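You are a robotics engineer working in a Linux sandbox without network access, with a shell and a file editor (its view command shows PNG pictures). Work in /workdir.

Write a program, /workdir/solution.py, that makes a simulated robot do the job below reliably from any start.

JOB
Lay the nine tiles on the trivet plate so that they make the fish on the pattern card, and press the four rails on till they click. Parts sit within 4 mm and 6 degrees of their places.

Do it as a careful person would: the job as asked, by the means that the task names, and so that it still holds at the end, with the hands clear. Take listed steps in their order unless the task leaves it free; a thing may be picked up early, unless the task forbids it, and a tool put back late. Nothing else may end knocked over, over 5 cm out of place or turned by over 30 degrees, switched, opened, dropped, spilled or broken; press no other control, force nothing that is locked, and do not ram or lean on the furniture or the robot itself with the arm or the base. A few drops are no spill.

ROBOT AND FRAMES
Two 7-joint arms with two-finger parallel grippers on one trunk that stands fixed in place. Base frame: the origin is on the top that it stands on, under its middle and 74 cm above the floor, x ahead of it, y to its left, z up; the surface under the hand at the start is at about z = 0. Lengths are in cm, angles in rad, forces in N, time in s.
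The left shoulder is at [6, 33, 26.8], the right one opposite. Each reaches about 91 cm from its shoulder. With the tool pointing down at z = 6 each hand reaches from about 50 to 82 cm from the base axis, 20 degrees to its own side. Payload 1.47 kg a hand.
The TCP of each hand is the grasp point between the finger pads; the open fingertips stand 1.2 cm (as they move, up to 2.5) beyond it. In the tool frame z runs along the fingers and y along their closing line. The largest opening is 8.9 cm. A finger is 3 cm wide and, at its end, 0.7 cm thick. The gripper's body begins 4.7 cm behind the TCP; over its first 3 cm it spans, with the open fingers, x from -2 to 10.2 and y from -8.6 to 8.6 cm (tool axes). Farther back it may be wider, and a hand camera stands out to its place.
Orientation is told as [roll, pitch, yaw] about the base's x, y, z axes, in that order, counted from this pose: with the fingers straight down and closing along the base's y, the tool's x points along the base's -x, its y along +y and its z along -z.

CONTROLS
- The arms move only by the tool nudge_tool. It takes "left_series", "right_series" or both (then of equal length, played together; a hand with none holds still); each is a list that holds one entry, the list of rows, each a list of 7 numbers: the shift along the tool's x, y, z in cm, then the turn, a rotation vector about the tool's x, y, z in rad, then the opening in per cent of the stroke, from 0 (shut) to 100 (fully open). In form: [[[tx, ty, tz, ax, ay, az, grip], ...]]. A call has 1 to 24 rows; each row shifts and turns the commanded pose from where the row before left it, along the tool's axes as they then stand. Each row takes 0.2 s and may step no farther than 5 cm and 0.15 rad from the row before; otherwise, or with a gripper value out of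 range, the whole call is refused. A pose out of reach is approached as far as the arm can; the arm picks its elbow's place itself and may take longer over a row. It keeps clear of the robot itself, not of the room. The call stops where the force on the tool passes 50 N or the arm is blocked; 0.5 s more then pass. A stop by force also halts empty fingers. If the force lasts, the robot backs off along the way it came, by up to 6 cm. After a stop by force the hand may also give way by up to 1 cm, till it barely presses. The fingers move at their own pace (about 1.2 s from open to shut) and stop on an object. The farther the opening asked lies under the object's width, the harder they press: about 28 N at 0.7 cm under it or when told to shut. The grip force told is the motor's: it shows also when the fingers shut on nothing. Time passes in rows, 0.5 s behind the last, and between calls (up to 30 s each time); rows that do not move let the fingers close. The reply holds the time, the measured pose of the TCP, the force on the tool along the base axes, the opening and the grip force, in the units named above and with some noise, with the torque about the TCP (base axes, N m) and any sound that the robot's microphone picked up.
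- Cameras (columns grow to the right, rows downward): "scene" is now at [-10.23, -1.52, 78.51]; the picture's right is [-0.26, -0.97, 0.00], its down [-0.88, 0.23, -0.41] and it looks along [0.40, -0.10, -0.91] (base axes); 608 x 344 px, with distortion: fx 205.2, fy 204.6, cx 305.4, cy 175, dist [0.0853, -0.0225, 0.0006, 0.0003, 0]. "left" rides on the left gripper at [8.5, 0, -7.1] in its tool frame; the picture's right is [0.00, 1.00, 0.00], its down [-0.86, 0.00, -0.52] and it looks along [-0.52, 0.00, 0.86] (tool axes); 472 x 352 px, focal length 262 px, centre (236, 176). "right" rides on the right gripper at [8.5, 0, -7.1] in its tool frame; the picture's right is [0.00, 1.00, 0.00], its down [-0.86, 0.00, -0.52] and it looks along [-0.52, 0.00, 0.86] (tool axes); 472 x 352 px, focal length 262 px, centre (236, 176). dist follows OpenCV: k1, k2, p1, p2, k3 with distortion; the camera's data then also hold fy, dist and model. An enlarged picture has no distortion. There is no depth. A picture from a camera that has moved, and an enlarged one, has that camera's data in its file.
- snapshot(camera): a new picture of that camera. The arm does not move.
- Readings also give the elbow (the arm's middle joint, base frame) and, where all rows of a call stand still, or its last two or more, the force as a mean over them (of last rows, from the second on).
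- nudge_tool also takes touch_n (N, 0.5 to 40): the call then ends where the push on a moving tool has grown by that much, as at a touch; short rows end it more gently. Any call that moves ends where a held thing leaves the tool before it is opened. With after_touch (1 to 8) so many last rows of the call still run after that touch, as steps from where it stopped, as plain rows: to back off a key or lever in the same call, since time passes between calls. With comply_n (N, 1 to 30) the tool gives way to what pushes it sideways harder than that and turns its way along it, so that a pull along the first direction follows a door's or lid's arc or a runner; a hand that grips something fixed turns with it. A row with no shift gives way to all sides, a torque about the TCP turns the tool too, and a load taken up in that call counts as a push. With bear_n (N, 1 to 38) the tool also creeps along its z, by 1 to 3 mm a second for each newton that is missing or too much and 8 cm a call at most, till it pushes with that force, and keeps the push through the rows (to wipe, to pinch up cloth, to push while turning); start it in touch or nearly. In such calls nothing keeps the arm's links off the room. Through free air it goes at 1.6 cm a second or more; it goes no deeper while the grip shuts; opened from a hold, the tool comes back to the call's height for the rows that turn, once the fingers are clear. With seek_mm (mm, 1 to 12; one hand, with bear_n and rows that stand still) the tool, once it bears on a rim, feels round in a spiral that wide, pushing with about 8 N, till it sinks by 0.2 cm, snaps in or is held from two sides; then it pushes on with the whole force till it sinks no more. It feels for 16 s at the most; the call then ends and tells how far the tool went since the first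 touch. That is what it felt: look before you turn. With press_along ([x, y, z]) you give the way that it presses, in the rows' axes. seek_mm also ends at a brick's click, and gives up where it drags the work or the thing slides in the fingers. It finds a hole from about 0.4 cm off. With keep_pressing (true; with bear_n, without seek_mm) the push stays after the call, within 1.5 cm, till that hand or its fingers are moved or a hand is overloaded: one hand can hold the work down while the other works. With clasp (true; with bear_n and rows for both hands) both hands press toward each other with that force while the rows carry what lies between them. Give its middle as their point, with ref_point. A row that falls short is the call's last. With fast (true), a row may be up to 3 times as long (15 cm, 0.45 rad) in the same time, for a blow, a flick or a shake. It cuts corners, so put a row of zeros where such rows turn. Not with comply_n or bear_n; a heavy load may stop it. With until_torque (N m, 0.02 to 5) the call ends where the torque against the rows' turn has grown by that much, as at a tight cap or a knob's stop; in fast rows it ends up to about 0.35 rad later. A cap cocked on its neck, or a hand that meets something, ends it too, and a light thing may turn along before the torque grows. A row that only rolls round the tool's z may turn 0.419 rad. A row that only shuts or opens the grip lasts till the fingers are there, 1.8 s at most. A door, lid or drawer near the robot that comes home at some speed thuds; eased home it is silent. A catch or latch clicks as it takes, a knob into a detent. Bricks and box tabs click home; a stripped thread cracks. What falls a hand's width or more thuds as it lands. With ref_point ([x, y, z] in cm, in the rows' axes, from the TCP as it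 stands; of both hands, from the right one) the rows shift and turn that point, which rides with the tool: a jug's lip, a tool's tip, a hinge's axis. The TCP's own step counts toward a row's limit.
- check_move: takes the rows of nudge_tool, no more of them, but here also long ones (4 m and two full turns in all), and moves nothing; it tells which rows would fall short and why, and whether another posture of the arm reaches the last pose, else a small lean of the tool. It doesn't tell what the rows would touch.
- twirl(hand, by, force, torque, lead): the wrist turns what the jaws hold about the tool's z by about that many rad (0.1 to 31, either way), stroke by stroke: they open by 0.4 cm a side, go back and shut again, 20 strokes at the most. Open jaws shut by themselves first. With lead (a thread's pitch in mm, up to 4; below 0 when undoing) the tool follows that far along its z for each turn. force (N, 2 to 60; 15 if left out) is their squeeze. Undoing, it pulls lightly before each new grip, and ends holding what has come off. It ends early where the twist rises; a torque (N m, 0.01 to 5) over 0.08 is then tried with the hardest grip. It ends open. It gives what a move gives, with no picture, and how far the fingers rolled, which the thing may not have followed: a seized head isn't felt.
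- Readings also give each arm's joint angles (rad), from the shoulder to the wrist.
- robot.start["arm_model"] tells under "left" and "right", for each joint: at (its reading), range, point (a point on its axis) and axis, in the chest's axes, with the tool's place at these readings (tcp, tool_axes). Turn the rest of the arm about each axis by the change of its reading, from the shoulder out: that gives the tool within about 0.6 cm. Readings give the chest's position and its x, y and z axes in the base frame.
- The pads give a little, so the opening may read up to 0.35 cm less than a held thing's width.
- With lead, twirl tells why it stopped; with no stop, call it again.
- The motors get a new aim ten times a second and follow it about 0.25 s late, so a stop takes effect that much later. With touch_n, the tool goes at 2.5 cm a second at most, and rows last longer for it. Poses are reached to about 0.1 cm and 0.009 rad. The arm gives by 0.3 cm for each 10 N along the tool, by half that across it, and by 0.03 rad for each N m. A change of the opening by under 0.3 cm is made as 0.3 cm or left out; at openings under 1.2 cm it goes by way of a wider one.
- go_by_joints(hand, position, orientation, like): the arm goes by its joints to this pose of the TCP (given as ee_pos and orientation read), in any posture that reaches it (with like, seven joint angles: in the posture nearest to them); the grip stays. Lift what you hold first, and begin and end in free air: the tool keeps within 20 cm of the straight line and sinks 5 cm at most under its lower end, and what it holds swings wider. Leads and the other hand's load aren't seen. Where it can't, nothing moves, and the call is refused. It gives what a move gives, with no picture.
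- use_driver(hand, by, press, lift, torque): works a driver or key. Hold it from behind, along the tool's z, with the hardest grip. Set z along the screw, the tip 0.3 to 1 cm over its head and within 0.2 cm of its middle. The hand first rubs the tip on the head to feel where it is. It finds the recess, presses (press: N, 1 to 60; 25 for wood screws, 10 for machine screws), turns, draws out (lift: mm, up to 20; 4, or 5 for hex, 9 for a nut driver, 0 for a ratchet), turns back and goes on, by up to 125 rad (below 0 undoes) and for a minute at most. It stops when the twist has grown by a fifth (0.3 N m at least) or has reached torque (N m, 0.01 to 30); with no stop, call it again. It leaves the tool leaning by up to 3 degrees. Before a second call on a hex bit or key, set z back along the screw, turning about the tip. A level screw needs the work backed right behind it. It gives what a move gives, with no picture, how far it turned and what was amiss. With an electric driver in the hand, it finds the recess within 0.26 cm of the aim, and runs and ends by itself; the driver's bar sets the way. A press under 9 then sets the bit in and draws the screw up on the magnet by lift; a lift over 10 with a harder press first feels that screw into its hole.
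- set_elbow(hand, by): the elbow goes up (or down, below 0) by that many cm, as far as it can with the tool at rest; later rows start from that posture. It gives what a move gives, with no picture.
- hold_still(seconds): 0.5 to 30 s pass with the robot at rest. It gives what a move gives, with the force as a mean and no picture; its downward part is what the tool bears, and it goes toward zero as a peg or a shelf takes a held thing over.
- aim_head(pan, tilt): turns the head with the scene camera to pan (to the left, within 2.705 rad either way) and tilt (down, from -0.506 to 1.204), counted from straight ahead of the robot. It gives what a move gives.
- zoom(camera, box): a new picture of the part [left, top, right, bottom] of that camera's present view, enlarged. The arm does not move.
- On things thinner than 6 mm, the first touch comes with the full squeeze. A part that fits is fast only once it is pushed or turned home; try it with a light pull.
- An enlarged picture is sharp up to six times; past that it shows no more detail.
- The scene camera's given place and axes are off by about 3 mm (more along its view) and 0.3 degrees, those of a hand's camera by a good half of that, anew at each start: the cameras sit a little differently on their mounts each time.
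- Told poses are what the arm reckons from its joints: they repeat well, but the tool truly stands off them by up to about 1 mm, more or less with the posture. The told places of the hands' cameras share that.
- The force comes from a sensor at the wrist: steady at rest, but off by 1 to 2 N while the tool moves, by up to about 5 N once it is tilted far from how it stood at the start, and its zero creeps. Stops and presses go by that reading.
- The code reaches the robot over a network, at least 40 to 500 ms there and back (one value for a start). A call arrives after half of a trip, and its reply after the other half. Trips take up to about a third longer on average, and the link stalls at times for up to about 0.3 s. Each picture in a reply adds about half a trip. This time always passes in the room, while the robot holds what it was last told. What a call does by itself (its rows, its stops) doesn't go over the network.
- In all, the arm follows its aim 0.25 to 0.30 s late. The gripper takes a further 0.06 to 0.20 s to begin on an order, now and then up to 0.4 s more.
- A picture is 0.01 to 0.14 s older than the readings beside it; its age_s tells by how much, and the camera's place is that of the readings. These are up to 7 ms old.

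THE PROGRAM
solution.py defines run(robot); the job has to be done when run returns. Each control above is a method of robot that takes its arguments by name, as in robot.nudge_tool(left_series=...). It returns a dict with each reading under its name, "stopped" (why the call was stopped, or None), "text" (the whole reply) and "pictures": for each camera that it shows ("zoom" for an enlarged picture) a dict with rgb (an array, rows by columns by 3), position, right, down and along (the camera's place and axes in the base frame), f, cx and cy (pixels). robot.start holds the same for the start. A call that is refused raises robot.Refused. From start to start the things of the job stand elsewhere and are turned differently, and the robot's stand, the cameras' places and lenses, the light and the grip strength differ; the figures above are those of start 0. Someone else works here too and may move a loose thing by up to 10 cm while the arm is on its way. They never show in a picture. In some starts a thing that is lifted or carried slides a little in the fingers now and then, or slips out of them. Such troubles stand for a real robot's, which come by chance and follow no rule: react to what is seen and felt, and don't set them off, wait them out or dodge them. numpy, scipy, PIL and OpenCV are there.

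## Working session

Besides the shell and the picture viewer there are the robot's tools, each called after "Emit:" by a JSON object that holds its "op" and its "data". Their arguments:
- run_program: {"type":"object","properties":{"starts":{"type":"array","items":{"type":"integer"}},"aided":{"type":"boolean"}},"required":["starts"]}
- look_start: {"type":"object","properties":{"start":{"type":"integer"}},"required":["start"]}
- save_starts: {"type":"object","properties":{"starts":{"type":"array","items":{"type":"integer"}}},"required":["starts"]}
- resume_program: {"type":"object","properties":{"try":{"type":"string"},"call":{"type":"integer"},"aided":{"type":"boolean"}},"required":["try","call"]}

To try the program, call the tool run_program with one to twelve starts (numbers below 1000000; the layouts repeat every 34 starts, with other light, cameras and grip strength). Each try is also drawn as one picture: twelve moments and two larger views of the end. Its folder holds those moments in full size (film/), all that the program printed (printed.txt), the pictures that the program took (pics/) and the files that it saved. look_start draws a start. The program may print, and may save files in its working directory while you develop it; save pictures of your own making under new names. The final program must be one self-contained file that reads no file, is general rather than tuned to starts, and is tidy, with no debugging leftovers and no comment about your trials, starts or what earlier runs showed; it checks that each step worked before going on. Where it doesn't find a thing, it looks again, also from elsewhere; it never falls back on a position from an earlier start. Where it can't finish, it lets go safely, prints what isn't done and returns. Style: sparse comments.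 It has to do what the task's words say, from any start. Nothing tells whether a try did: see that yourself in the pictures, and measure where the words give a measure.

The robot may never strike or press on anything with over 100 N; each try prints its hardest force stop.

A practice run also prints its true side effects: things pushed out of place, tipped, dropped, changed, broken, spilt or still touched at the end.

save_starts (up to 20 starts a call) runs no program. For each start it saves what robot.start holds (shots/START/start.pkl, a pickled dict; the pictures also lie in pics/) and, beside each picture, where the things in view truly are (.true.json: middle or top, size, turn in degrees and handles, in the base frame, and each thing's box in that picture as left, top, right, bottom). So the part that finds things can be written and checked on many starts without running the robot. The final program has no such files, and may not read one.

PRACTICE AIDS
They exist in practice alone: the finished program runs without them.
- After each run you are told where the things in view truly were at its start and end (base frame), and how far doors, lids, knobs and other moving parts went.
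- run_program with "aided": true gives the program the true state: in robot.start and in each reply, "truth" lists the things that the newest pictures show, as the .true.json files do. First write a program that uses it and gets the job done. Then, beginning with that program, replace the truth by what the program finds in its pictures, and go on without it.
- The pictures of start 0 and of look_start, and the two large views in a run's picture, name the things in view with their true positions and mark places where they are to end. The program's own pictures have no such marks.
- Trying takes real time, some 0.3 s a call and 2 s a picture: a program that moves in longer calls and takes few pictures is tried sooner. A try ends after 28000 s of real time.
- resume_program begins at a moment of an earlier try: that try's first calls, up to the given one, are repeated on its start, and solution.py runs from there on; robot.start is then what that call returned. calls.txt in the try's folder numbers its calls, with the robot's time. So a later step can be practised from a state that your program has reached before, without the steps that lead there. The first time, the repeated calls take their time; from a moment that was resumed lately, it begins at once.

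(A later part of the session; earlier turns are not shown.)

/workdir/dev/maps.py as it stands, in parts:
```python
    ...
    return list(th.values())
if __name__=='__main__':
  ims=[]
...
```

View /workdir/tmp/maps0.png

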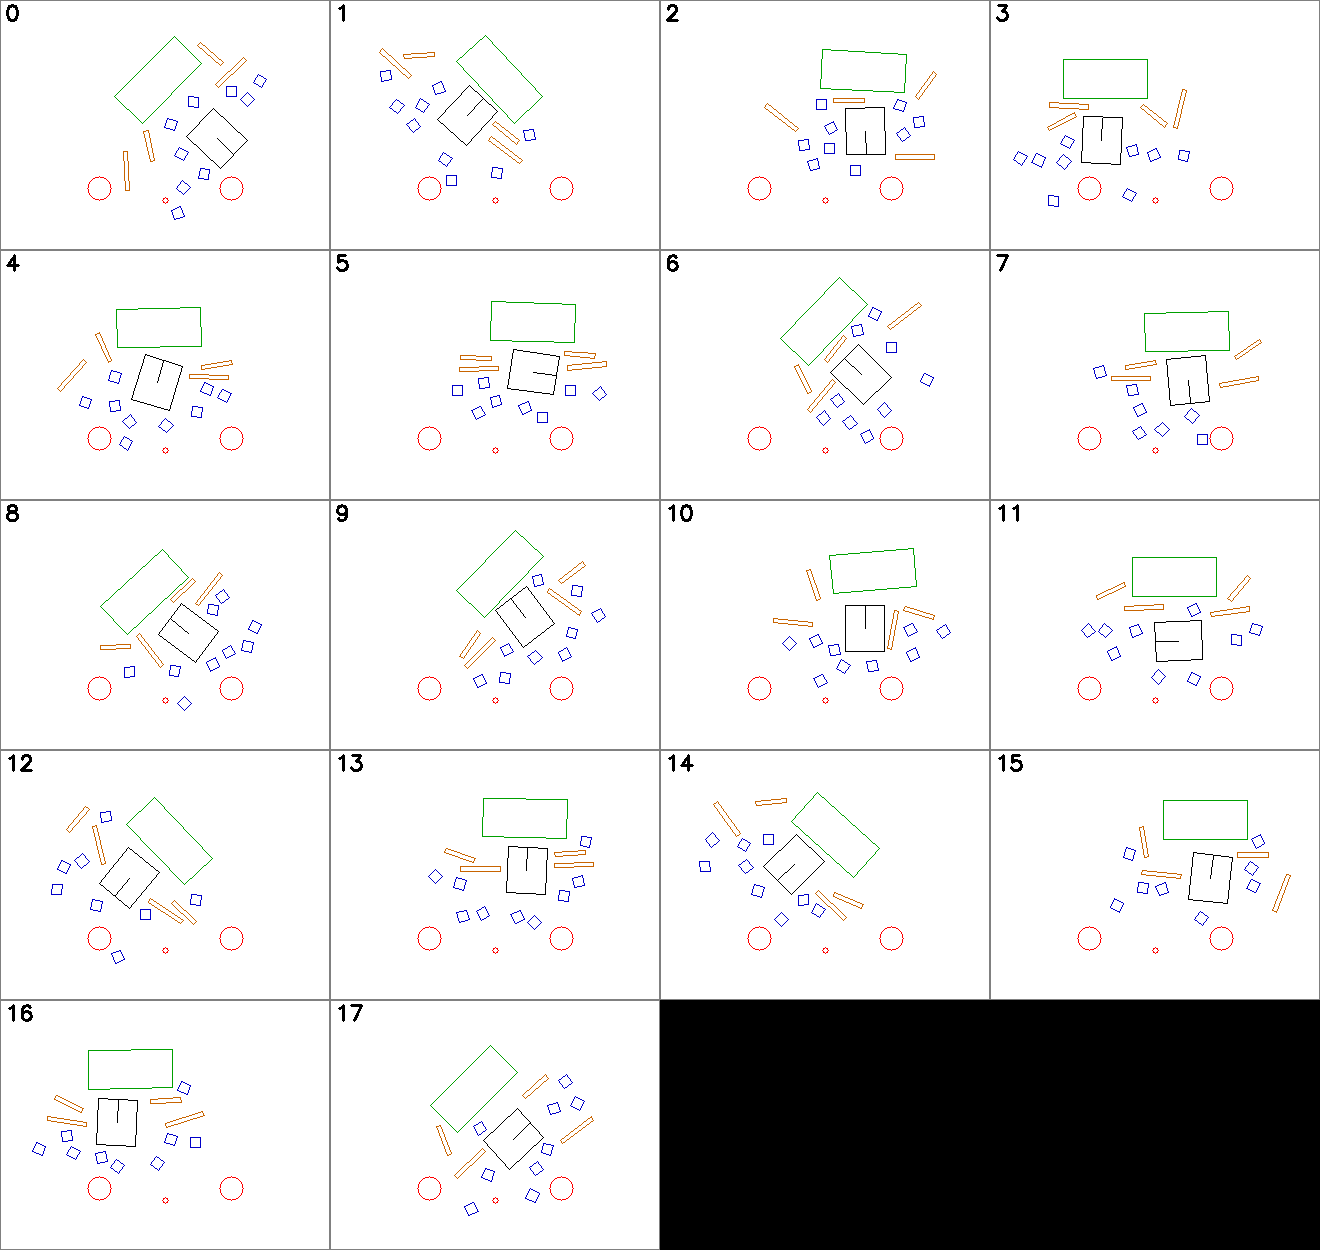

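View /workdir/tmp/maps1.png

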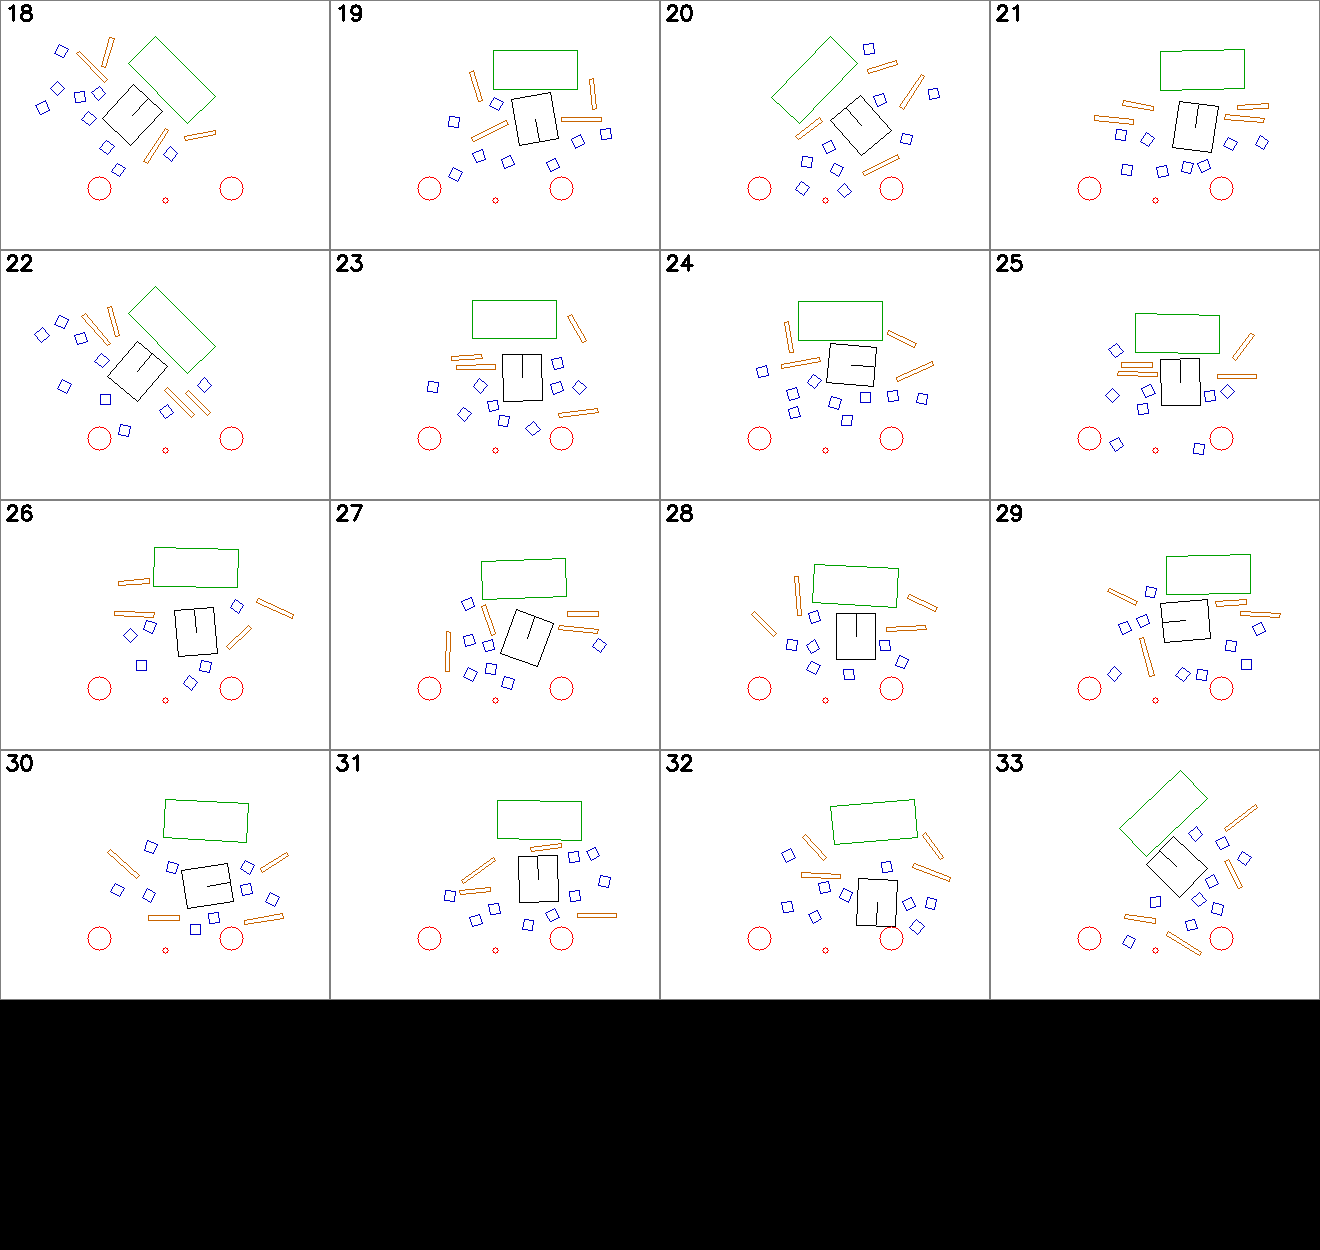

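View /workdir/tmp/sc.png

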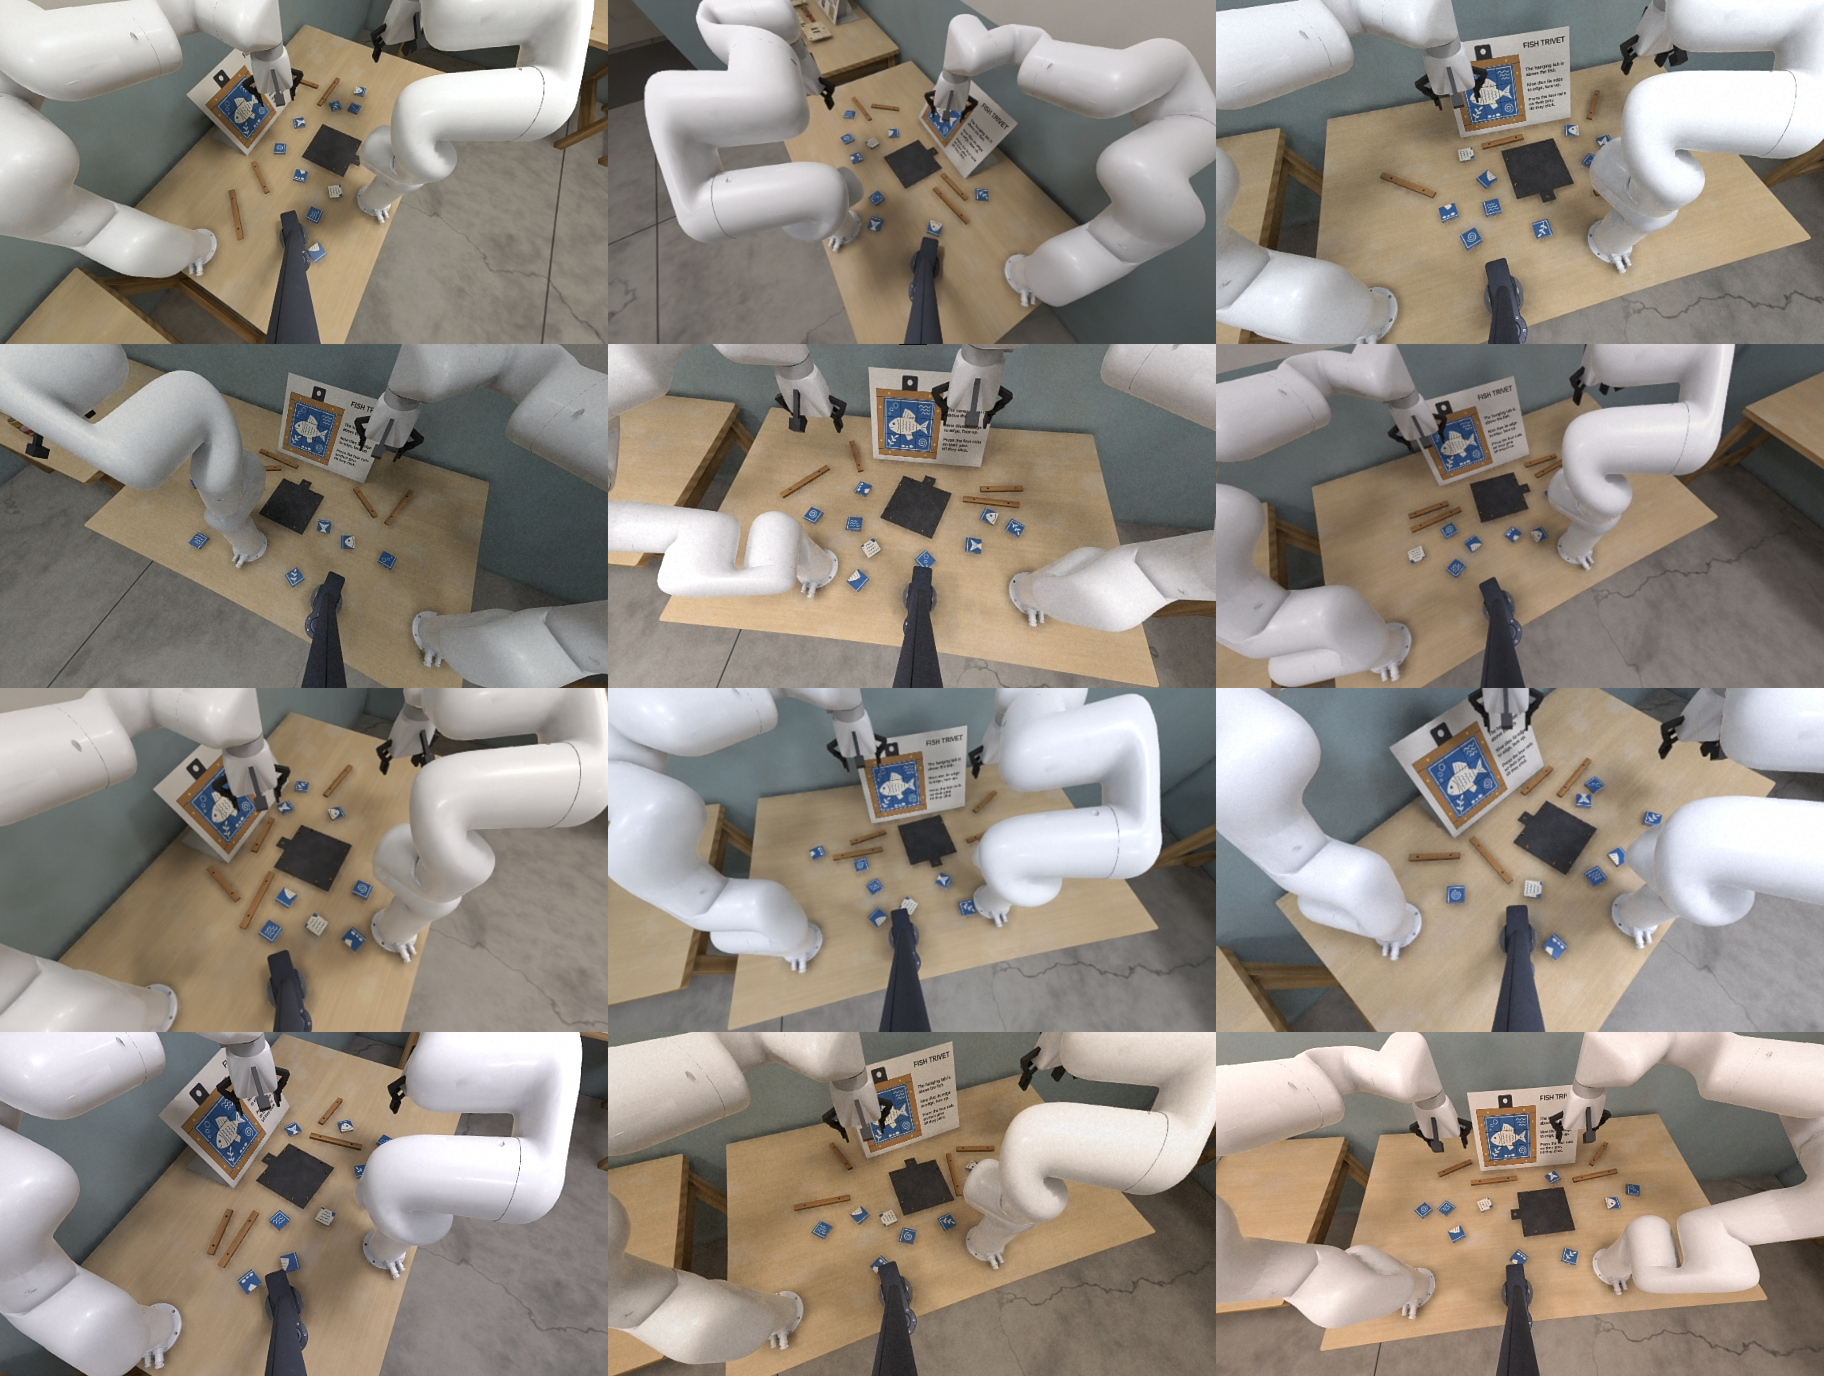

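```bash
cd /workdir; cat > dev/base.py <<'E'
import numpy as np, cv2, pickle
from scipy.spatial.transform import Rotation as Rot
R0=np.diag([-1.,1.,-1.])
def rmat(rpy): return Rot.from_euler('xyz',rpy).as_matrix()@R0
class B:
    def __init__(s,robot):
        s.r=robot; s.last=robot.start; s.grip={'left':100,'right':100}; s.n=0
    def pose(s,h): return np.array(s.last[h+'_ee_pos']),rmat(s.last[h+'_orientation'])
    def rows(s,h,p,R,g,step=4.5,ang=0.14,n=None):
        p0,Ra=s.pose(h); p=np.array(p,float)
        rv=Rot.from_matrix(Ra.T@R).as_rotvec()
        n=n or max(1,int(np.ceil(max(np.linalg.norm(p-p0)/step,np.linalg.norm(rv)/ang))))
        out=[];Rc=Ra
        for i in range(n):
            out.append([*map(float,Rc.T@(p-p0)/n),*map(float,rv/n),float(g)])
            Rc=Rc@Rot.from_rotvec(rv/n).as_matrix()
        return out
    def move(s,h,p,R,g=None,step=4.5,n=None,**k):
        if g is not None: s.grip[h]=g
        rows=s.rows(h,p,R,s.grip[h],step,n=n)
        for i in range(0,len(rows),24):
            s.last=s.r.nudge_tool(**{h+'_series':[rows[i:i+24]]},**k)
        print('move',h,np.round(p,2),'->',s.last[h+'_ee_pos'],s.last[h+'_orientation'],'F',s.last[h+'_contact_force'],'open',s.last[h+'_opening'],s.last[h+'_gripper_force'],s.last['stopped'],list(s.last.get('pictures',{})))
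        return s.last
    def keep(s,name,r):
        pickle.dump(r,open(name+'.pkl','wb'))
E
cat > dev/e1.py <<'E'
def run(robot):
    b=B(robot)
    T=robot.start['truth']; print(type(T), str(T)[:600])
    r=robot.zoom(camera='scene',box=[255,15,385,130]); print(r.keys()); print(r['text']); print({k:(v if k!='rgb' else v.shape) for k,v in r['pictures']['zoom'].items()})
    b.move('left',[35,45,30],rmat([0,0,0]))
    r=b.move('right',[33.7,3.8,20],rmat([0,0,0])); print(r['text'])
    r=robot.snapshot(camera='right'); print(r['text'])
    r=robot.zoom(camera='scene',box=[255,15,385,130])
    r=b.move('right',[38,3.8,16],rmat([0,0.5,0]))
    r=robot.snapshot(camera='right')
    r=robot.zoom(camera='right',box=[118,60,354,236]); print({k:(v if k!='rgb' else v.shape) for k,v in r['pictures']['zoom'].items()})
    r=b.move('right',[33.7,3.8,8],rmat([0,0,0]),0)
    r=robot.snapshot(camera='right')
    print(robot.check_move(right_series=[[[20,0,0,0,0,0,100],[0,0,0,0,0,3,100],[0,0,0,0,0,3,100]]]))
    r=b.move('right',[38,-22,10],rmat([0,0,0]),100)
    r=robot.snapshot(camera='right')
    r=robot.zoom(camera='right',box=[118,60,354,236])
    r=b.move('right',[35,-40,30],rmat([0,0,0]),100)
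    r=robot.zoom(camera='scene',box=[255,15,385,130])
    r=robot.zoom(camera='scene',box=[265,115,355,200])
    r=robot.aim_head(pan=0,tilt=1.2); print(r['text'])
    r=robot.snapshot(camera='scene')
    r=robot.zoom(camera='scene',box=[254,170,354,344])
E
cat dev/base.py dev/e1.py > solution.py
```

```text
(no output)
```

Emit:
{"op": "run_program", "data": {"starts": [4], "aided": true}}

```text
start 4: the program ran to its end; ended at 16 s after 20 calls; force stops 0; side effects: none; picture: runs/004_start4/film.png
truly, at the start (base frame, cm): trivet plate middle [33.7, 3.8, 1.0], turned -107.0 degrees; sgraffito tile middle [12.1, -0.5, 0.6], turned -41.0 degrees; sgraffito tile middle [3.4, 19.5, 0.6], turned 147.0 degrees; sgraffito tile middle [22.1, 25.1, 0.6], turned 93.0 degrees; sgraffito tile middle [30.4, -21.2, 0.6], turned -113.0 degrees; sgraffito tile middle [14.1, 17.6, 0.6], turned 43.0 degrees; sgraffito tile middle [19.0, -16.0, 0.6], turned 88.0 degrees; sgraffito tile middle [27.1, -29.7, 0.6], turned 151.0 degrees; sgraffito tile middle [36.5, 24.9, 0.6], turned 163.0 degrees; sgraffito tile middle [23.7, 39.7, 0.6], turned -109.0 degrees; long rail middle [37.3, 46.6, 0.6], turned -42.0 degrees; short rail middle [51.3, 30.7, 0.6], turned 115.0 degrees; long rail middle [36.5, -21.9, 0.6], turned -91.0 degrees; short rail middle [42.5, -25.8, 0.6], turned -172.0 degrees; pattern card middle [61.1, 3.0, 13.3], turned -89.0 degrees
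truly, at the end (base frame, cm): trivet plate middle [33.7, 3.8, 1.0], turned -107.0 degrees; sgraffito tile middle [12.1, -0.5, 0.6], turned -41.0 degrees; sgraffito tile middle [3.4, 19.5, 0.6], turned 147.0 degrees; sgraffito tile middle [22.1, 25.1, 0.6], turned 93.0 degrees; sgraffito tile middle [30.4, -21.2, 0.6], turned -113.0 degrees; sgraffito tile middle [14.1, 17.6, 0.6], turned 43.0 degrees; sgraffito tile middle [19.0, -16.0, 0.6], turned 88.0 degrees; sgraffito tile middle [27.1, -29.7, 0.6], turned 151.0 degrees; sgraffito tile middle [36.5, 24.9, 0.6], turned 163.0 degrees; sgraffito tile middle [23.7, 39.7, 0.6], turned -109.0 degrees; long rail middle [37.3, 46.6, 0.6], turned -42.0 degrees; short rail middle [51.3, 30.7, 0.6], turned 115.0 degrees; long rail middle [36.5, -21.9, 0.6], turned -91.0 degrees; short rail middle [42.5, -25.8, 0.6], turned -172.0 degrees
e': [5.0, 5.0, 1.2], 'yaw': 93.0, 'tilt': 0, 'foot_top_z': [0.0, 1.2]}, {'name': 'sgraffito tile', 'centre': [30.4, -21.2, 0.6], 'size': [5.0, 5.0, 1.2], 'yaw': -113.0, 'tilt': 0, 'foot_top_z': [0.0, 1.2]}, {'name': 'sgraffito tile', 'centre': [14.1, 17.6, 0.6], 'size': [5.0, 5.0, 1.2], 'yaw': 43.0, 'tilt': 0, 'foot_top_z': [0.0, 1.2]}, {'name': 'sgraffito tile', 'centre': [19.0, -16.0, 0.6], 'size': [5.0, 5.0, 1.2], 'yaw': 88.0, 'tilt': 0, 'foot_top_z': [0.0, 1.2]}, {'name': 'sgraffito tile', 'centre': [27.1, -29.7, 0.6], 'size': [5.0, 5.0, 1.2], 'yaw': 151.0, 'tilt': 0, 'foot_top_z': [0.0, 1.2]}, {'name': 'sgraffito tile', 'centre': [36.5, 24.9, 0.6], 'size': [5.0, 5.0, 1.2], 'yaw': 163.0, 'tilt': 0, 'foot_top_z': [0.0, 1.2]}, {'name': 'sgraffito tile', 'centre': [23.7, 39.7, 0.6], 'size': [5.0, 5.0, 1.2], 'yaw': -109.0, 'tilt': 0, 'foot_top_z': [0.0, 1.2]}, {'name': 'long rail', 'centre':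 [37.3, 46.6, 0.6], 'size': [19.6, 2.1, 1.2], 'yaw': -42.0, 'tilt': 0, 'foot_top_z': [0.0, 1.2]}, {'name': 'short rail', 'centre': [51.3, 30.7, 0.6], 'size': [2.1, 15.3, 1.2], 'yaw': 115.0, 'tilt': 0, 'foot_top_z': [0.0, 1.2]}, {'name': 'long rail', 'centre': [36.5, -21.9, 0.6], 'size': [19.6, 2.1, 1.2], 'yaw': -91.0, 'tilt': 0, 'foot_top_z': [0.0, 1.2]}, {'name': 'short rail', 'centre': [42.5, -25.8, 0.6], 'size': [2.1, 15.3, 1.2], 'yaw': -172.0, 'tilt': 0, 'foot_top_z': [0.0, 1.2]}, {'name': 'pattern card', 'centre': [61.1, 3.0, 13.3], 'size': [42.0, 19.3, 26.5], 'yaw': -89.0, 'tilt': 0, 'foot_top_z': [0.0, 26.5]}], 'pictures': {}}
move right [ 38 -22  10] -> [38.04, -21.93, 9.83] [0.002, 0.006, 0.005] F [0.1, 0.2, 0.3] open 8.88 0.0 None []
move right [ 35 -40  30] -> [34.92, -40.06, 30.0] [0.002, -0.005, -0.002] F [0.0, 0.0, 0.2] open 8.88 0.0 None []
t: 15.5
left_ee_pos: [35.05, 44.92, 30.0]
left_orientation: [-0.002, 0.0, 0.0]
left_contact_force: [0.0, -0.1, 0.1]
left_torque: [0.02, 0.01, -0.01]
left_opening: 8.88
left_gripper_force: 0.0
left_joint angles: [1.08, -1.187, -0.826, 2.267, -0.778, 1.813, -2.681]
left_elbow: [-2.82, 57.58, 41.1]
right_ee_pos: [34.94, -40.04, 30.01]
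right_orientation: [0.002, -0.004, 0.0]
right_contact_force: [0.2, 0.0, 0.4]
right_torque: [0.0, 0.03, -0.01]
right_opening: 8.88
right_gripper_force: 0.0
right_joint angles: [0.623, -0.813, -0.599, 2.368, -0.422, 1.494, -2.923]
right_elbow: [-7.1, -46.11, 50.11]
chest position: [0.01, 0.0, 26.79]
chest axes: [[1.0, 0.0, 0.0], [0.0, 1.0, 0.0], [0.0, 0.0, 1.0]]
head pan, tilt: [0.002, 1.199]
```

```bash
cd /workdir; ls runs/004_start4 runs/004_start4/pics; cat runs/004_start4/calls.txt; cut -c1-500 runs/004_start4/printed.txt | head -90
```

```text
runs/004_start4:
calls.txt
film
film.png
pics
printed.txt
solution.py

runs/004_start4/pics:
000_left.json
000_left.png
000_right.json
000_right.png
000_scene.json
000_scene.png
001_zoom.json
001_zoom.png
004_right.json
004_right.png
005_zoom.json
005_zoom.png
008_right.json
008_right.png
009_zoom.json
009_zoom.png
011_right.json
011_right.png
014_right.json
014_right.png
016_zoom.json
016_zoom.png
018_zoom.json
018_zoom.png
019_zoom.json
019_zoom.png
021_scene.json
021_scene.png
022_zoom.json
022_zoom.png
1 0.1 s zoom
2 2.4 s nudge_tool
3 4.1 s nudge_tool
4 4.2 s snapshot
5 4.5 s zoom
6 6.0 s nudge_tool
7 6.2 s snapshot
8 6.4 s zoom
9 8.0 s nudge_tool
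10 8.1 s snapshot
11 8.3 s check_move
12 11.0 s nudge_tool
13 11.2 s snapshot
14 11.4 s zoom
15 13.8 s nudge_tool
16 14.0 s zoom
17 14.2 s zoom
18 15.5 s aim_head
19 15.7 s snapshot
20 15.9 s zoom
<class 'list'> [{'name': 'trivet plate', 'centre': [33.7, 3.8, 1.0], 'size': [19.6, 23.2, 2.0], 'yaw': -107.0, 'tilt': 0, 'foot_top_z': [0.0, 2.1]}, {'name': 'sgraffito tile', 'centre': [12.1, -0.5, 0.6], 'size': [5.0, 5.0, 1.2], 'yaw': -41.0, 'tilt': 0, 'foot_top_z': [0.0, 1.2]}, {'name': 'sgraffito tile', 'centre': [3.4, 19.5, 0.6], 'size': [5.0, 5.0, 1.2], 'yaw': 147.0, 'tilt': 0, 'foot_top_z': [0.0, 1.2]}, {'name': 'sgraffito tile', 'centre': [22.1, 25.1, 0.6], 'size': [5.0, 5.0, 1.2], 'yaw'
dict_keys(['stopped', 'text', '3.11 times; it has an f, cx and cy of its own', 'truth', 'pictures'])
3.11 times; it has an f, cx and cy of its own
{'position': array([-9.94,  0.71, 78.63]), 'right': array([ 0.1163, -0.9932,  0.    ]), 'down': array([-0.8984, -0.1052, -0.4265]), 'along': array([ 0.4236,  0.0496, -0.9045]), 'f': 759.4, 'cx': 259.4, 'cy': 484.5, 'age_s': 0.056, 'rgb': (346, 608, 3)}
move left [35 45 30] -> [35.06, 44.88, 30.01] [0.0, 0.0, 0.0] F [0.0, -0.1, 0.2] open 8.88 0.0 None []
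move right [33.7  3.8 20. ] -> [33.67, 3.86, 19.95] [-0.004, 0.0, -0.002] F [0.1, 0.0, -0.1] open 8.88 0.1 None []
t: 4.1
left_ee_pos: [35.06, 44.89, 30.01]
left_orientation: [0.0, 0.0, 0.0]
left_contact_force: [-0.1, 0.1, 0.3]
left_torque: [-0.02, -0.01, 0.0]
left_opening: 8.88
left_gripper_force: 0.1
left_joint angles: [1.08, -1.187, -0.826, 2.267, -0.778, 1.813, -2.681]
left_elbow: [-2.82, 57.58, 41.1]
right_ee_pos: [33.67, 3.86, 19.95]
right_orientation: [-0.004, 0.0, -0.002]
right_contact_force: [0.1, 0.0, -0.1]
right_torque: [0.0, 0.02, 0.0]
right_opening: 8.88
right_gripper_force: 0.1
right_joint angles: [0.757, 0.003, 0.171, 2.121, -0.002, 1.019, -2.211]
right_elbow: [9.2, -28.72, 56.1]
right joints allow a turn about the tool's z of: [5.236, -0.698]
chest position: [0.01, 0.0, 26.79]
chest axes: [[1.0, 0.0, 0.0], [0.0, 1.0, 0.0], [0.0, 0.0, 1.0]]
head pan, tilt: [0.117, 1.131]
taken
move right [38.   3.8 16. ] -> [37.94, 3.85, 16.07] [0.005, 0.501, 0.005] F [-0.8, -0.5, 0.5] open 8.88 0.1 None []
{'position': array([34.04,  3.72, 26.43]), 'right': array([-6.0e-04,  1.0e+00,  4.8e-03]), 'down': array([9.991e-01, 3.000e-04, 4.350e-02]), 'along': array([ 0.0435,  0.0048, -0.9991]), 'f': 523.0, 'cx': 236.0, 'cy': 232.0, 'age_s': 0.028, 'rgb': (352, 472, 3)}
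move right [33.7  3.8  8. ] -> [33.84, 3.75, 8.02] [-0.003, -0.004, -0.005] F [0.0, 0.1, 0.0] open 0.68 1.3 None []
{'stopped': None, 'text': "right hand would fall short: row 3 (row 3: the arm would meet the robot's body; short by 0.0 cm and 0.227 rad; another posture of the arm reaches the last pose)", 'right hand would fall short': "row 3 (row 3: the arm would meet the robot's body; short by 0.0 cm and 0.227 rad; another posture of the arm reaches the last pose)", 'truth': [{'name': 'trivet plate', 'centre': [33.7, 3.8, 1.0], 'size': [19.6, 23.2, 2.0], 'yaw': -107.0, 'tilt': 0, 'foot_top_z': [0.0, 2.1]}, {
move right [ 38 -22  10] -> [38.04, -21.93, 9.83] [0.002, 0.006, 0.005] F [0.1, 0.2, 0.3] open 8.88 0.0 None []
move right [ 35 -40  30] -> [34.92, -40.06, 30.0] [0.002, -0.005, -0.002] F [0.0, 0.0, 0.2] open 8.88 0.0 None []
t: 15.5
left_ee_pos: [35.05, 44.92, 30.0]
left_orientation: [-0.002, 0.0, 0.0]
left_contact_force: [0.0, -0.1, 0.1]
left_torque: [0.02, 0.01, -0.01]
left_opening: 8.88
left_gripper_force: 0.0
left_joint angles: [1.08, -1.187, -0.826, 2.267, -0.778, 1.813, -2.681]
left_elbow: [-2.82, 57.58, 41.1]
right_ee_pos: [34.94, -40.04, 30.01]
right_orientation: [0.002, -0.004, 0.0]
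right_contact_force: [0.2, 0.0, 0.4]
right_torque: [0.0, 0.03, -0.01]
right_opening: 8.88
right_gripper_force: 0.0
right_joint angles: [0.623, -0.813, -0.599, 2.368, -0.422, 1.494, -2.923]
right_elbow: [-7.1, -46.11, 50.11]
chest position: [0.01, 0.0, 26.79]
chest axes: [[1.0, 0.0, 0.0], [0.0, 1.0, 0.0], [0.0, 0.0, 1.0]]
head pan, tilt: [0.002, 1.199]
```

View /workdir/runs/004_start4/film.png

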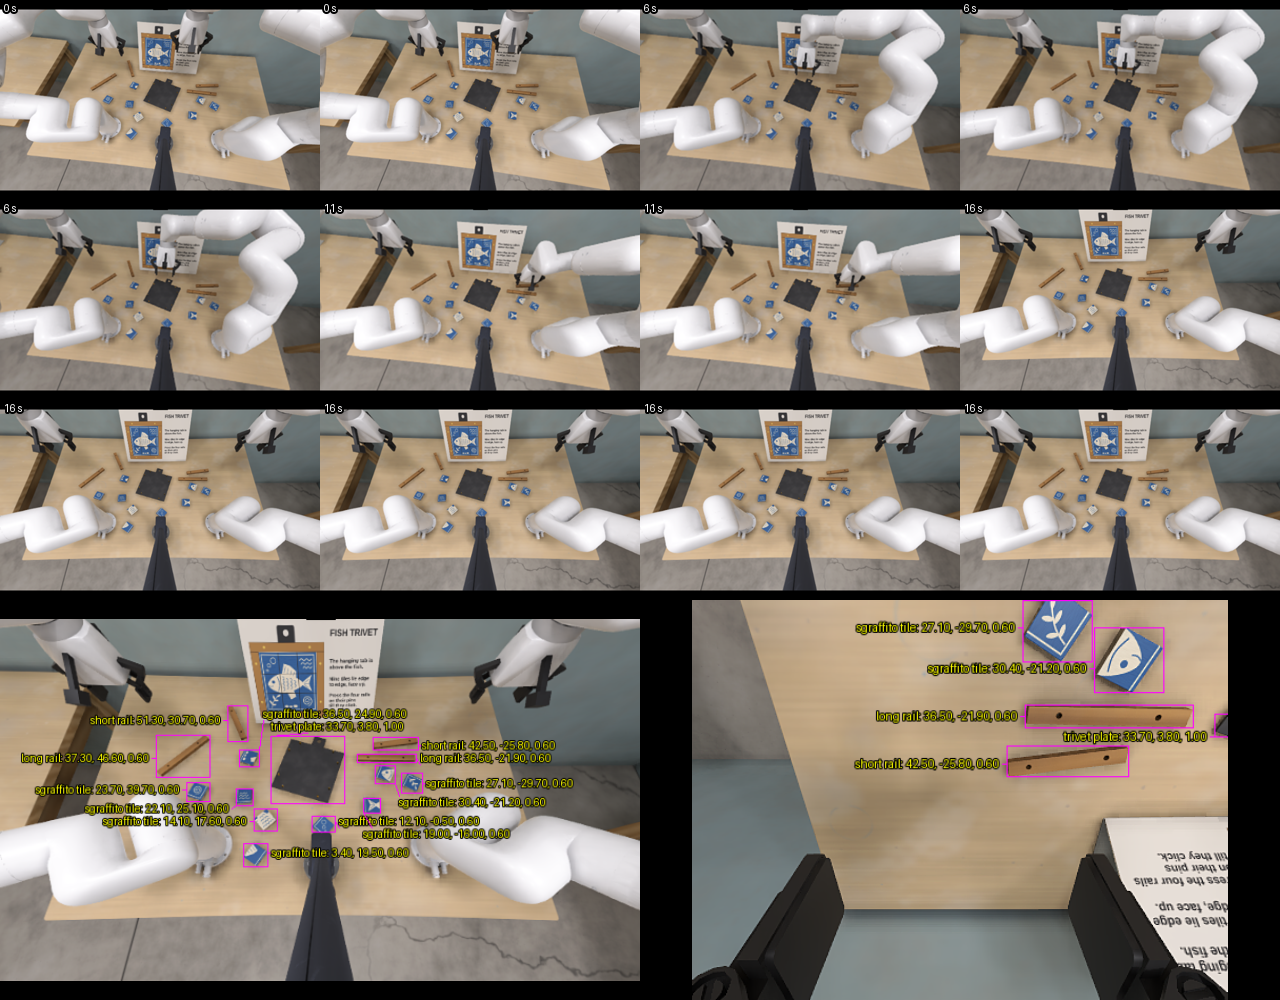

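```bash
cd /workdir; cat > dev/mont.py <<'E'
import sys,cv2,numpy as np
def mont(fs,out,cols=3,scale=1.0,label=True):
    ims=[cv2.imread(f) if isinstance(f,str) else f for f in fs]
    H=max(i.shape[0] for i in ims);W=max(i.shape[1] for i in ims)
    o=[]
    for f,i in zip(fs,ims):
        c=np.zeros((H,W,3),np.uint8);c[:i.shape[0],:i.shape[1]]=i
        c=cv2.resize(c,None,fx=scale,fy=scale,interpolation=cv2.INTER_AREA if scale<1 else cv2.INTER_CUBIC)
        if label and isinstance(f,str): cv2.putText(c,f.split('/')[-1][:-4],(3,12),0,0.4,(0,255,255),1)
        o.append(c)
    while len(o)%cols:o.append(o[0]*0)
    cv2.imwrite(out,np.vstack([np.hstack(o[i:i+cols]) for i in range(0,len(o),cols)]))
if __name__=='__main__':
    mont(sys.argv[4:],sys.argv[1],int(sys.argv[2]),float(sys.argv[3]))
E
cd runs/004_start4/pics; python3 ../../../dev/mont.py /workdir/tmp/m.png 3 1 018_zoom.png 019_zoom.png 022_zoom.png 004_right.png 008_right.png 009_zoom.png 011_right.png 014_right.png 016_zoom.png
```

```text
(no output)
```

View /workdir/tmp/m.png

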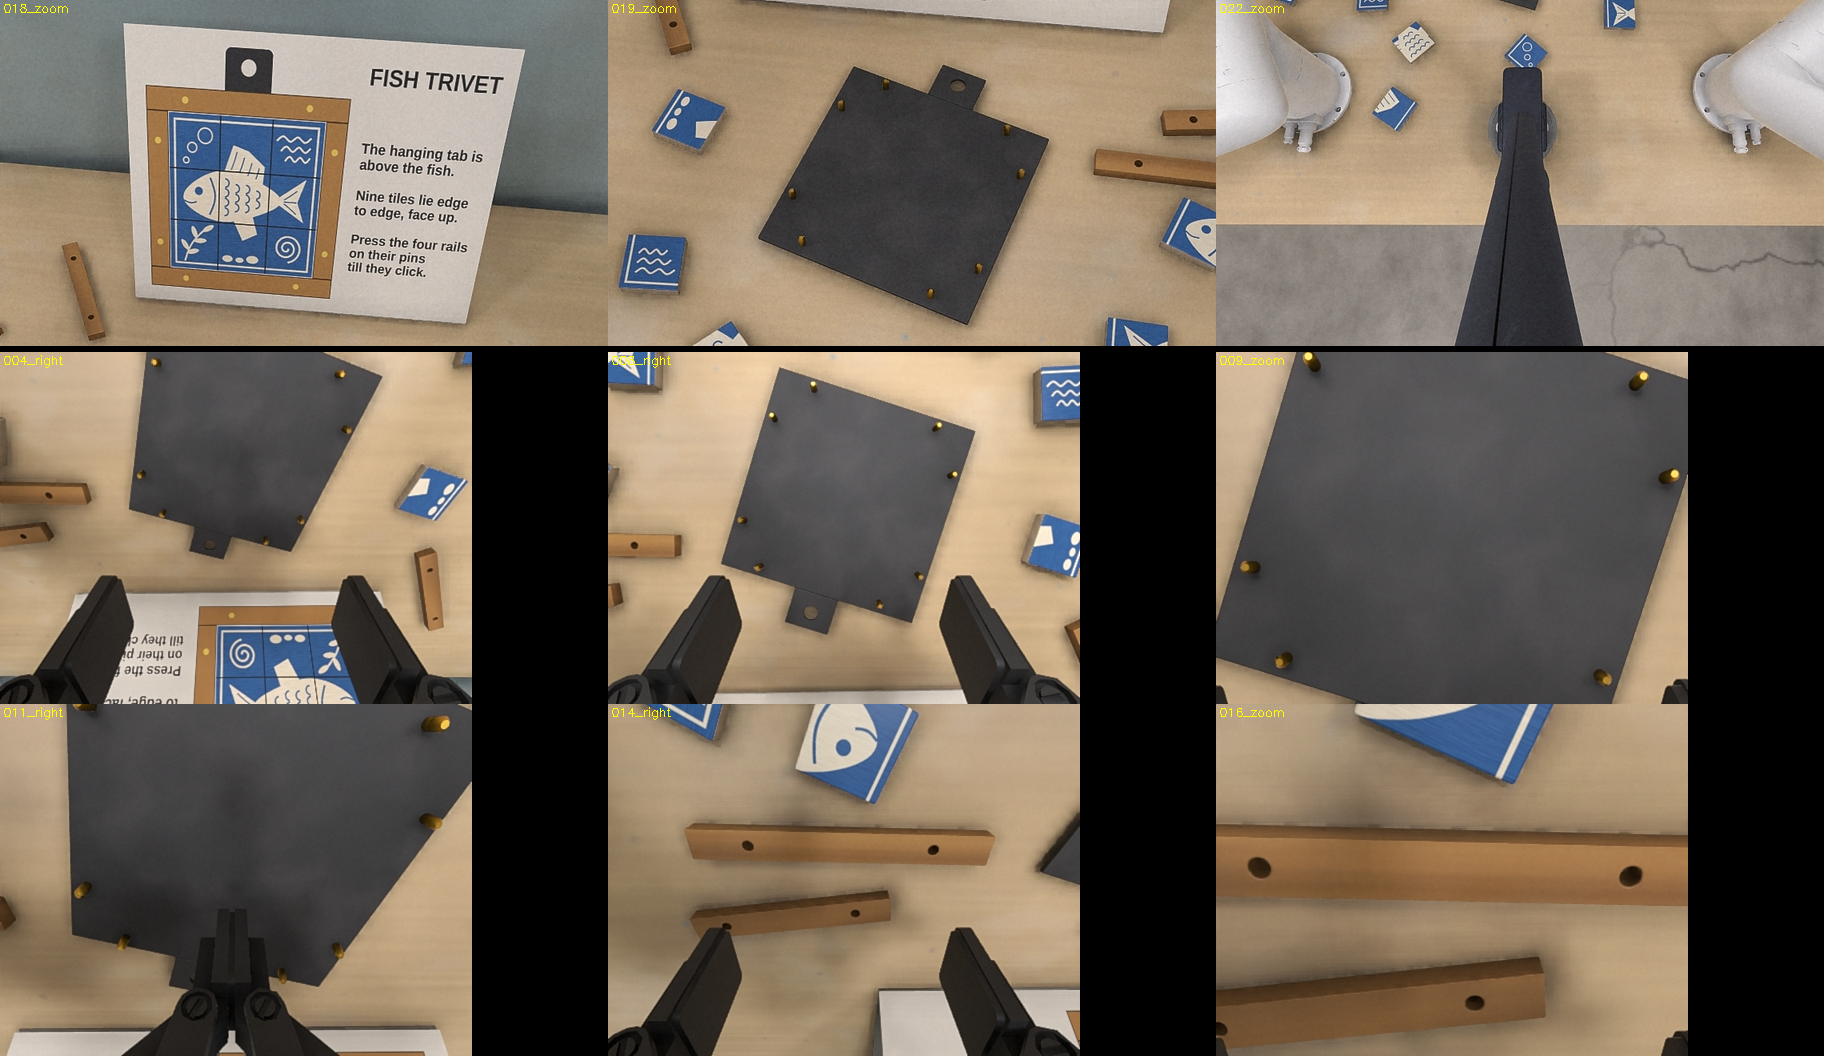

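```bash
cd /workdir; cat > dev/e2.py <<'E'
def run(robot):
    b=B(robot)
    b.move('left',[35,45,30],rmat([0,0,0]))
    I=rmat([0,0,0])
    # fingertip length against opening, on the bare table
    b.move('right',[46,-40,20],I)
    for g in (100,85,70,62,56,40,30,24,10,0):
        b.move('right',[46,-40,3.2],I,g)
        b.move('right',[46,-40,3.2],I,g,n=4)
        b.move('right',[46,-40,0.0],I,g,n=24,touch_n=3)
        r=robot.hold_still(seconds=0.6); b.last=r
        print('TOUCH',g,r['right_ee_pos'],r['right_contact_force'],r['right_opening'])
    b.move('right',[46,-40,12],I,0)
    b.move('right',[32,3.8,12],I,0)
    b.move('right',[32,3.8,4.5],I,0)
    b.move('right',[32,3.8,2.0],I,0,n=24,touch_n=3)
    r=robot.hold_still(seconds=0.6); b.last=r
    print('PLATE',r['right_ee_pos'],r['right_contact_force'],r['right_opening'])
    b.move('right',[32,3.8,12],I,100)
    for p,o in [([33,3.8,14],[0,0.5,0]),([33,3.8,12],[0,0.0,0]),([36,3.8,10],[0,0.0,0.8]),([36,3.8,10],[0,0.0,1.57])]:
        b.move('right',p,rmat(o)); robot.snapshot(camera='right')
    for p,o in [([30,-5,30],[0,0,2.6]),([25,-10,25],[0,-0.6,2.6]),([25,-10,35],[0,-0.9,2.6])]:
        b.move('right',p,rmat(o)); robot.snapshot(camera='right'); print(b.last['text'])
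    b.move('left',[35,30,30],rmat([0,-0.6,-0.9])); robot.snapshot(camera='left')
    b.move('left',[35,35,25],rmat([0,-0.9,-1.3])); robot.snapshot(camera='left')
    b.move('left',[50,42,20],rmat([0,-0.8,-1.4])); robot.snapshot(camera='left')
E
cat dev/base.py dev/e2.py > solution.py
```

```text
(no output)
```

Emit:
{"op": "run_program", "data": {"starts": [4]}}

```text
start 4: the program ran to its end; ended at 100 s after 68 calls; force stops 0; side effects: none; picture: runs/005_start4/film.png
truly, at the start (base frame, cm): trivet plate middle [33.7, 3.8, 1.0], turned -107.0 degrees; sgraffito tile middle [12.1, -0.5, 0.6], turned -41.0 degrees; sgraffito tile middle [3.4, 19.5, 0.6], turned 147.0 degrees; sgraffito tile middle [22.1, 25.1, 0.6], turned 93.0 degrees; sgraffito tile middle [30.4, -21.2, 0.6], turned -113.0 degrees; sgraffito tile middle [14.1, 17.6, 0.6], turned 43.0 degrees; sgraffito tile middle [19.0, -16.0, 0.6], turned 88.0 degrees; sgraffito tile middle [27.1, -29.7, 0.6], turned 151.0 degrees; sgraffito tile middle [36.5, 24.9, 0.6], turned 163.0 degrees; sgraffito tile middle [23.7, 39.7, 0.6], turned -109.0 degrees; long rail middle [37.3, 46.6, 0.6], turned -42.0 degrees; short rail middle [51.3, 30.7, 0.6], turned 115.0 degrees; long rail middle [36.5, -21.9, 0.6], turned -91.0 degrees; short rail middle [42.5, -25.8, 0.6], turned -172.0 degrees; pattern card middle [61.1, 3.0, 13.3], turned -89.0 degrees
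truly, at the end (base frame, cm): trivet plate middle [33.7, 3.8, 1.0], turned -107.0 degrees; sgraffito tile middle [12.1, -0.5, 0.6], turned -41.0 degrees; sgraffito tile middle [3.4, 19.5, 0.6], turned 147.0 degrees; sgraffito tile middle [22.1, 25.1, 0.6], turned 93.0 degrees; sgraffito tile middle [30.4, -21.2, 0.6], turned -113.0 degrees; sgraffito tile middle [14.1, 17.6, 0.6], turned 43.0 degrees; sgraffito tile middle [19.0, -16.0, 0.6], turned 88.0 degrees; sgraffito tile middle [27.1, -29.7, 0.6], turned 151.0 degrees; sgraffito tile middle [36.5, 24.9, 0.6], turned 163.0 degrees; sgraffito tile middle [23.7, 39.7, 0.6], turned -109.0 degrees; long rail middle [37.3, 46.6, 0.6], turned -42.0 degrees; short rail middle [51.3, 30.7, 0.6], turned 115.0 degrees; long rail middle [36.5, -21.9, 0.6], turned -91.0 degrees; short rail middle [42.5, -25.8, 0.6], turned -172.0 degrees; pattern card middle [61.1, 3.0, 13.3], turned -89.0 degrees
01, 0.0], [0.0001, 1.0, 0.0], [0.0, 0.0, 1.0]]
head pan, tilt: [0.117, 1.131]
move right [ 25 -10  25] -> [35.35, 2.51, 12.13] [0.01, 0.002, 1.684] F [-0.4, 0.2, 0.5] open 8.88 0.1 None []
t: 93.1
left_ee_pos: [35.01, 44.89, 30.01]
left_orientation: [-0.002, 0.0, 0.0]
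left_contact_force: [0.2, -0.2, 0.0]
left_torque: [0.01, 0.03, -0.01]
left_opening: 8.88
left_gripper_force: 0.1
left_joint angles: [1.079, -1.187, -0.826, 2.269, -0.778, 1.813, -2.681]
left_elbow: [-2.79, 57.59, 41.1]
right_ee_pos: [35.35, 2.51, 12.13]
right_orientation: [0.01, 0.002, 1.684]
right_contact_force: [-0.4, 0.2, 0.5]
right_torque: [-0.05, -0.05, 0.01]
right_opening: 8.88
right_gripper_force: 0.1
right_joint angles: [-0.312, 1.752, 1.93, 2.098, -1.539, 1.97, -3.065]
right_elbow: [35.3, -37.32, 23.29]
right hand out of reach, approached as far as the arm can: row 1 (row 1: joint 7 at its end (1 is at the shoulder); short by 2.5 cm and 0.14 rad)
right joints allow a turn about the tool's z of: [6.109, 0.0]
chest position: [0.01, 0.0, 26.79]
chest axes: [[1.0, 0.0, 0.0], [0.0, 1.0, 0.0], [0.0, 0.0, 1.0]]
head pan, tilt: [0.117, 1.131]
move right [ 25 -10  35] -> [35.27, 2.39, 12.23] [0.01, 0.0, 1.684] F [0.1, 0.2, 0.7] open 8.88 0.1 None []
t: 94.2
left_ee_pos: [35.01, 44.89, 30.01]
left_orientation: [-0.002, 0.0, 0.0]
left_contact_force: [0.2, -0.2, 0.0]
left_torque: [0.02, 0.04, -0.01]
left_opening: 8.88
left_gripper_force: 0.1
left_joint angles: [1.079, -1.187, -0.826, 2.269, -0.778, 1.813, -2.681]
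left_elbow: [-2.79, 57.59, 41.1]
right_ee_pos: [35.27, 2.39, 12.23]
right_orientation: [0.01, 0.0, 1.684]
right_contact_force: [0.1, 0.2, 0.7]
right_torque: [-0.04, 0.02, 0.01]
right_opening: 8.88
right_gripper_force: 0.1
right_joint angles: [-0.309, 1.766, 1.941, 2.103, -1.546, 1.986, -3.061]
right_elbow: [35.19, -37.2, 23.0]
right hand out of reach, approached as far as the arm can: row 1 (row 1: joint 7 at its end (1 is at the shoulder); short by 3.0 cm and 0.14 rad)
right joints allow a turn about the tool's z of: [6.109, 0.0]
chest position: [0.01, 0.0, 26.79]
chest axes: [[1.0, 0.0, 0.0], [0.0, 1.0, 0.0], [0.0, 0.0, 1.0]]
head pan, tilt: [0.117, 1.131]
move left [35 30 30] -> [35.03, 29.95, 30.02] [-0.003, -0.601, -0.896] F [0.6, -0.3, 0.1] open 8.88 0.0 None []
move left [35 35 25] -> [35.0, 30.38, 29.81] [-0.007, -0.613, -0.916] F [0.4, -0.3, 0.1] open 8.88 0.0 None []
move left [50 42 20] -> [35.0, 30.37, 29.8] [-0.005, -0.613, -0.918] F [0.6, -0.4, -0.1] open 8.88 0.1 None []
```

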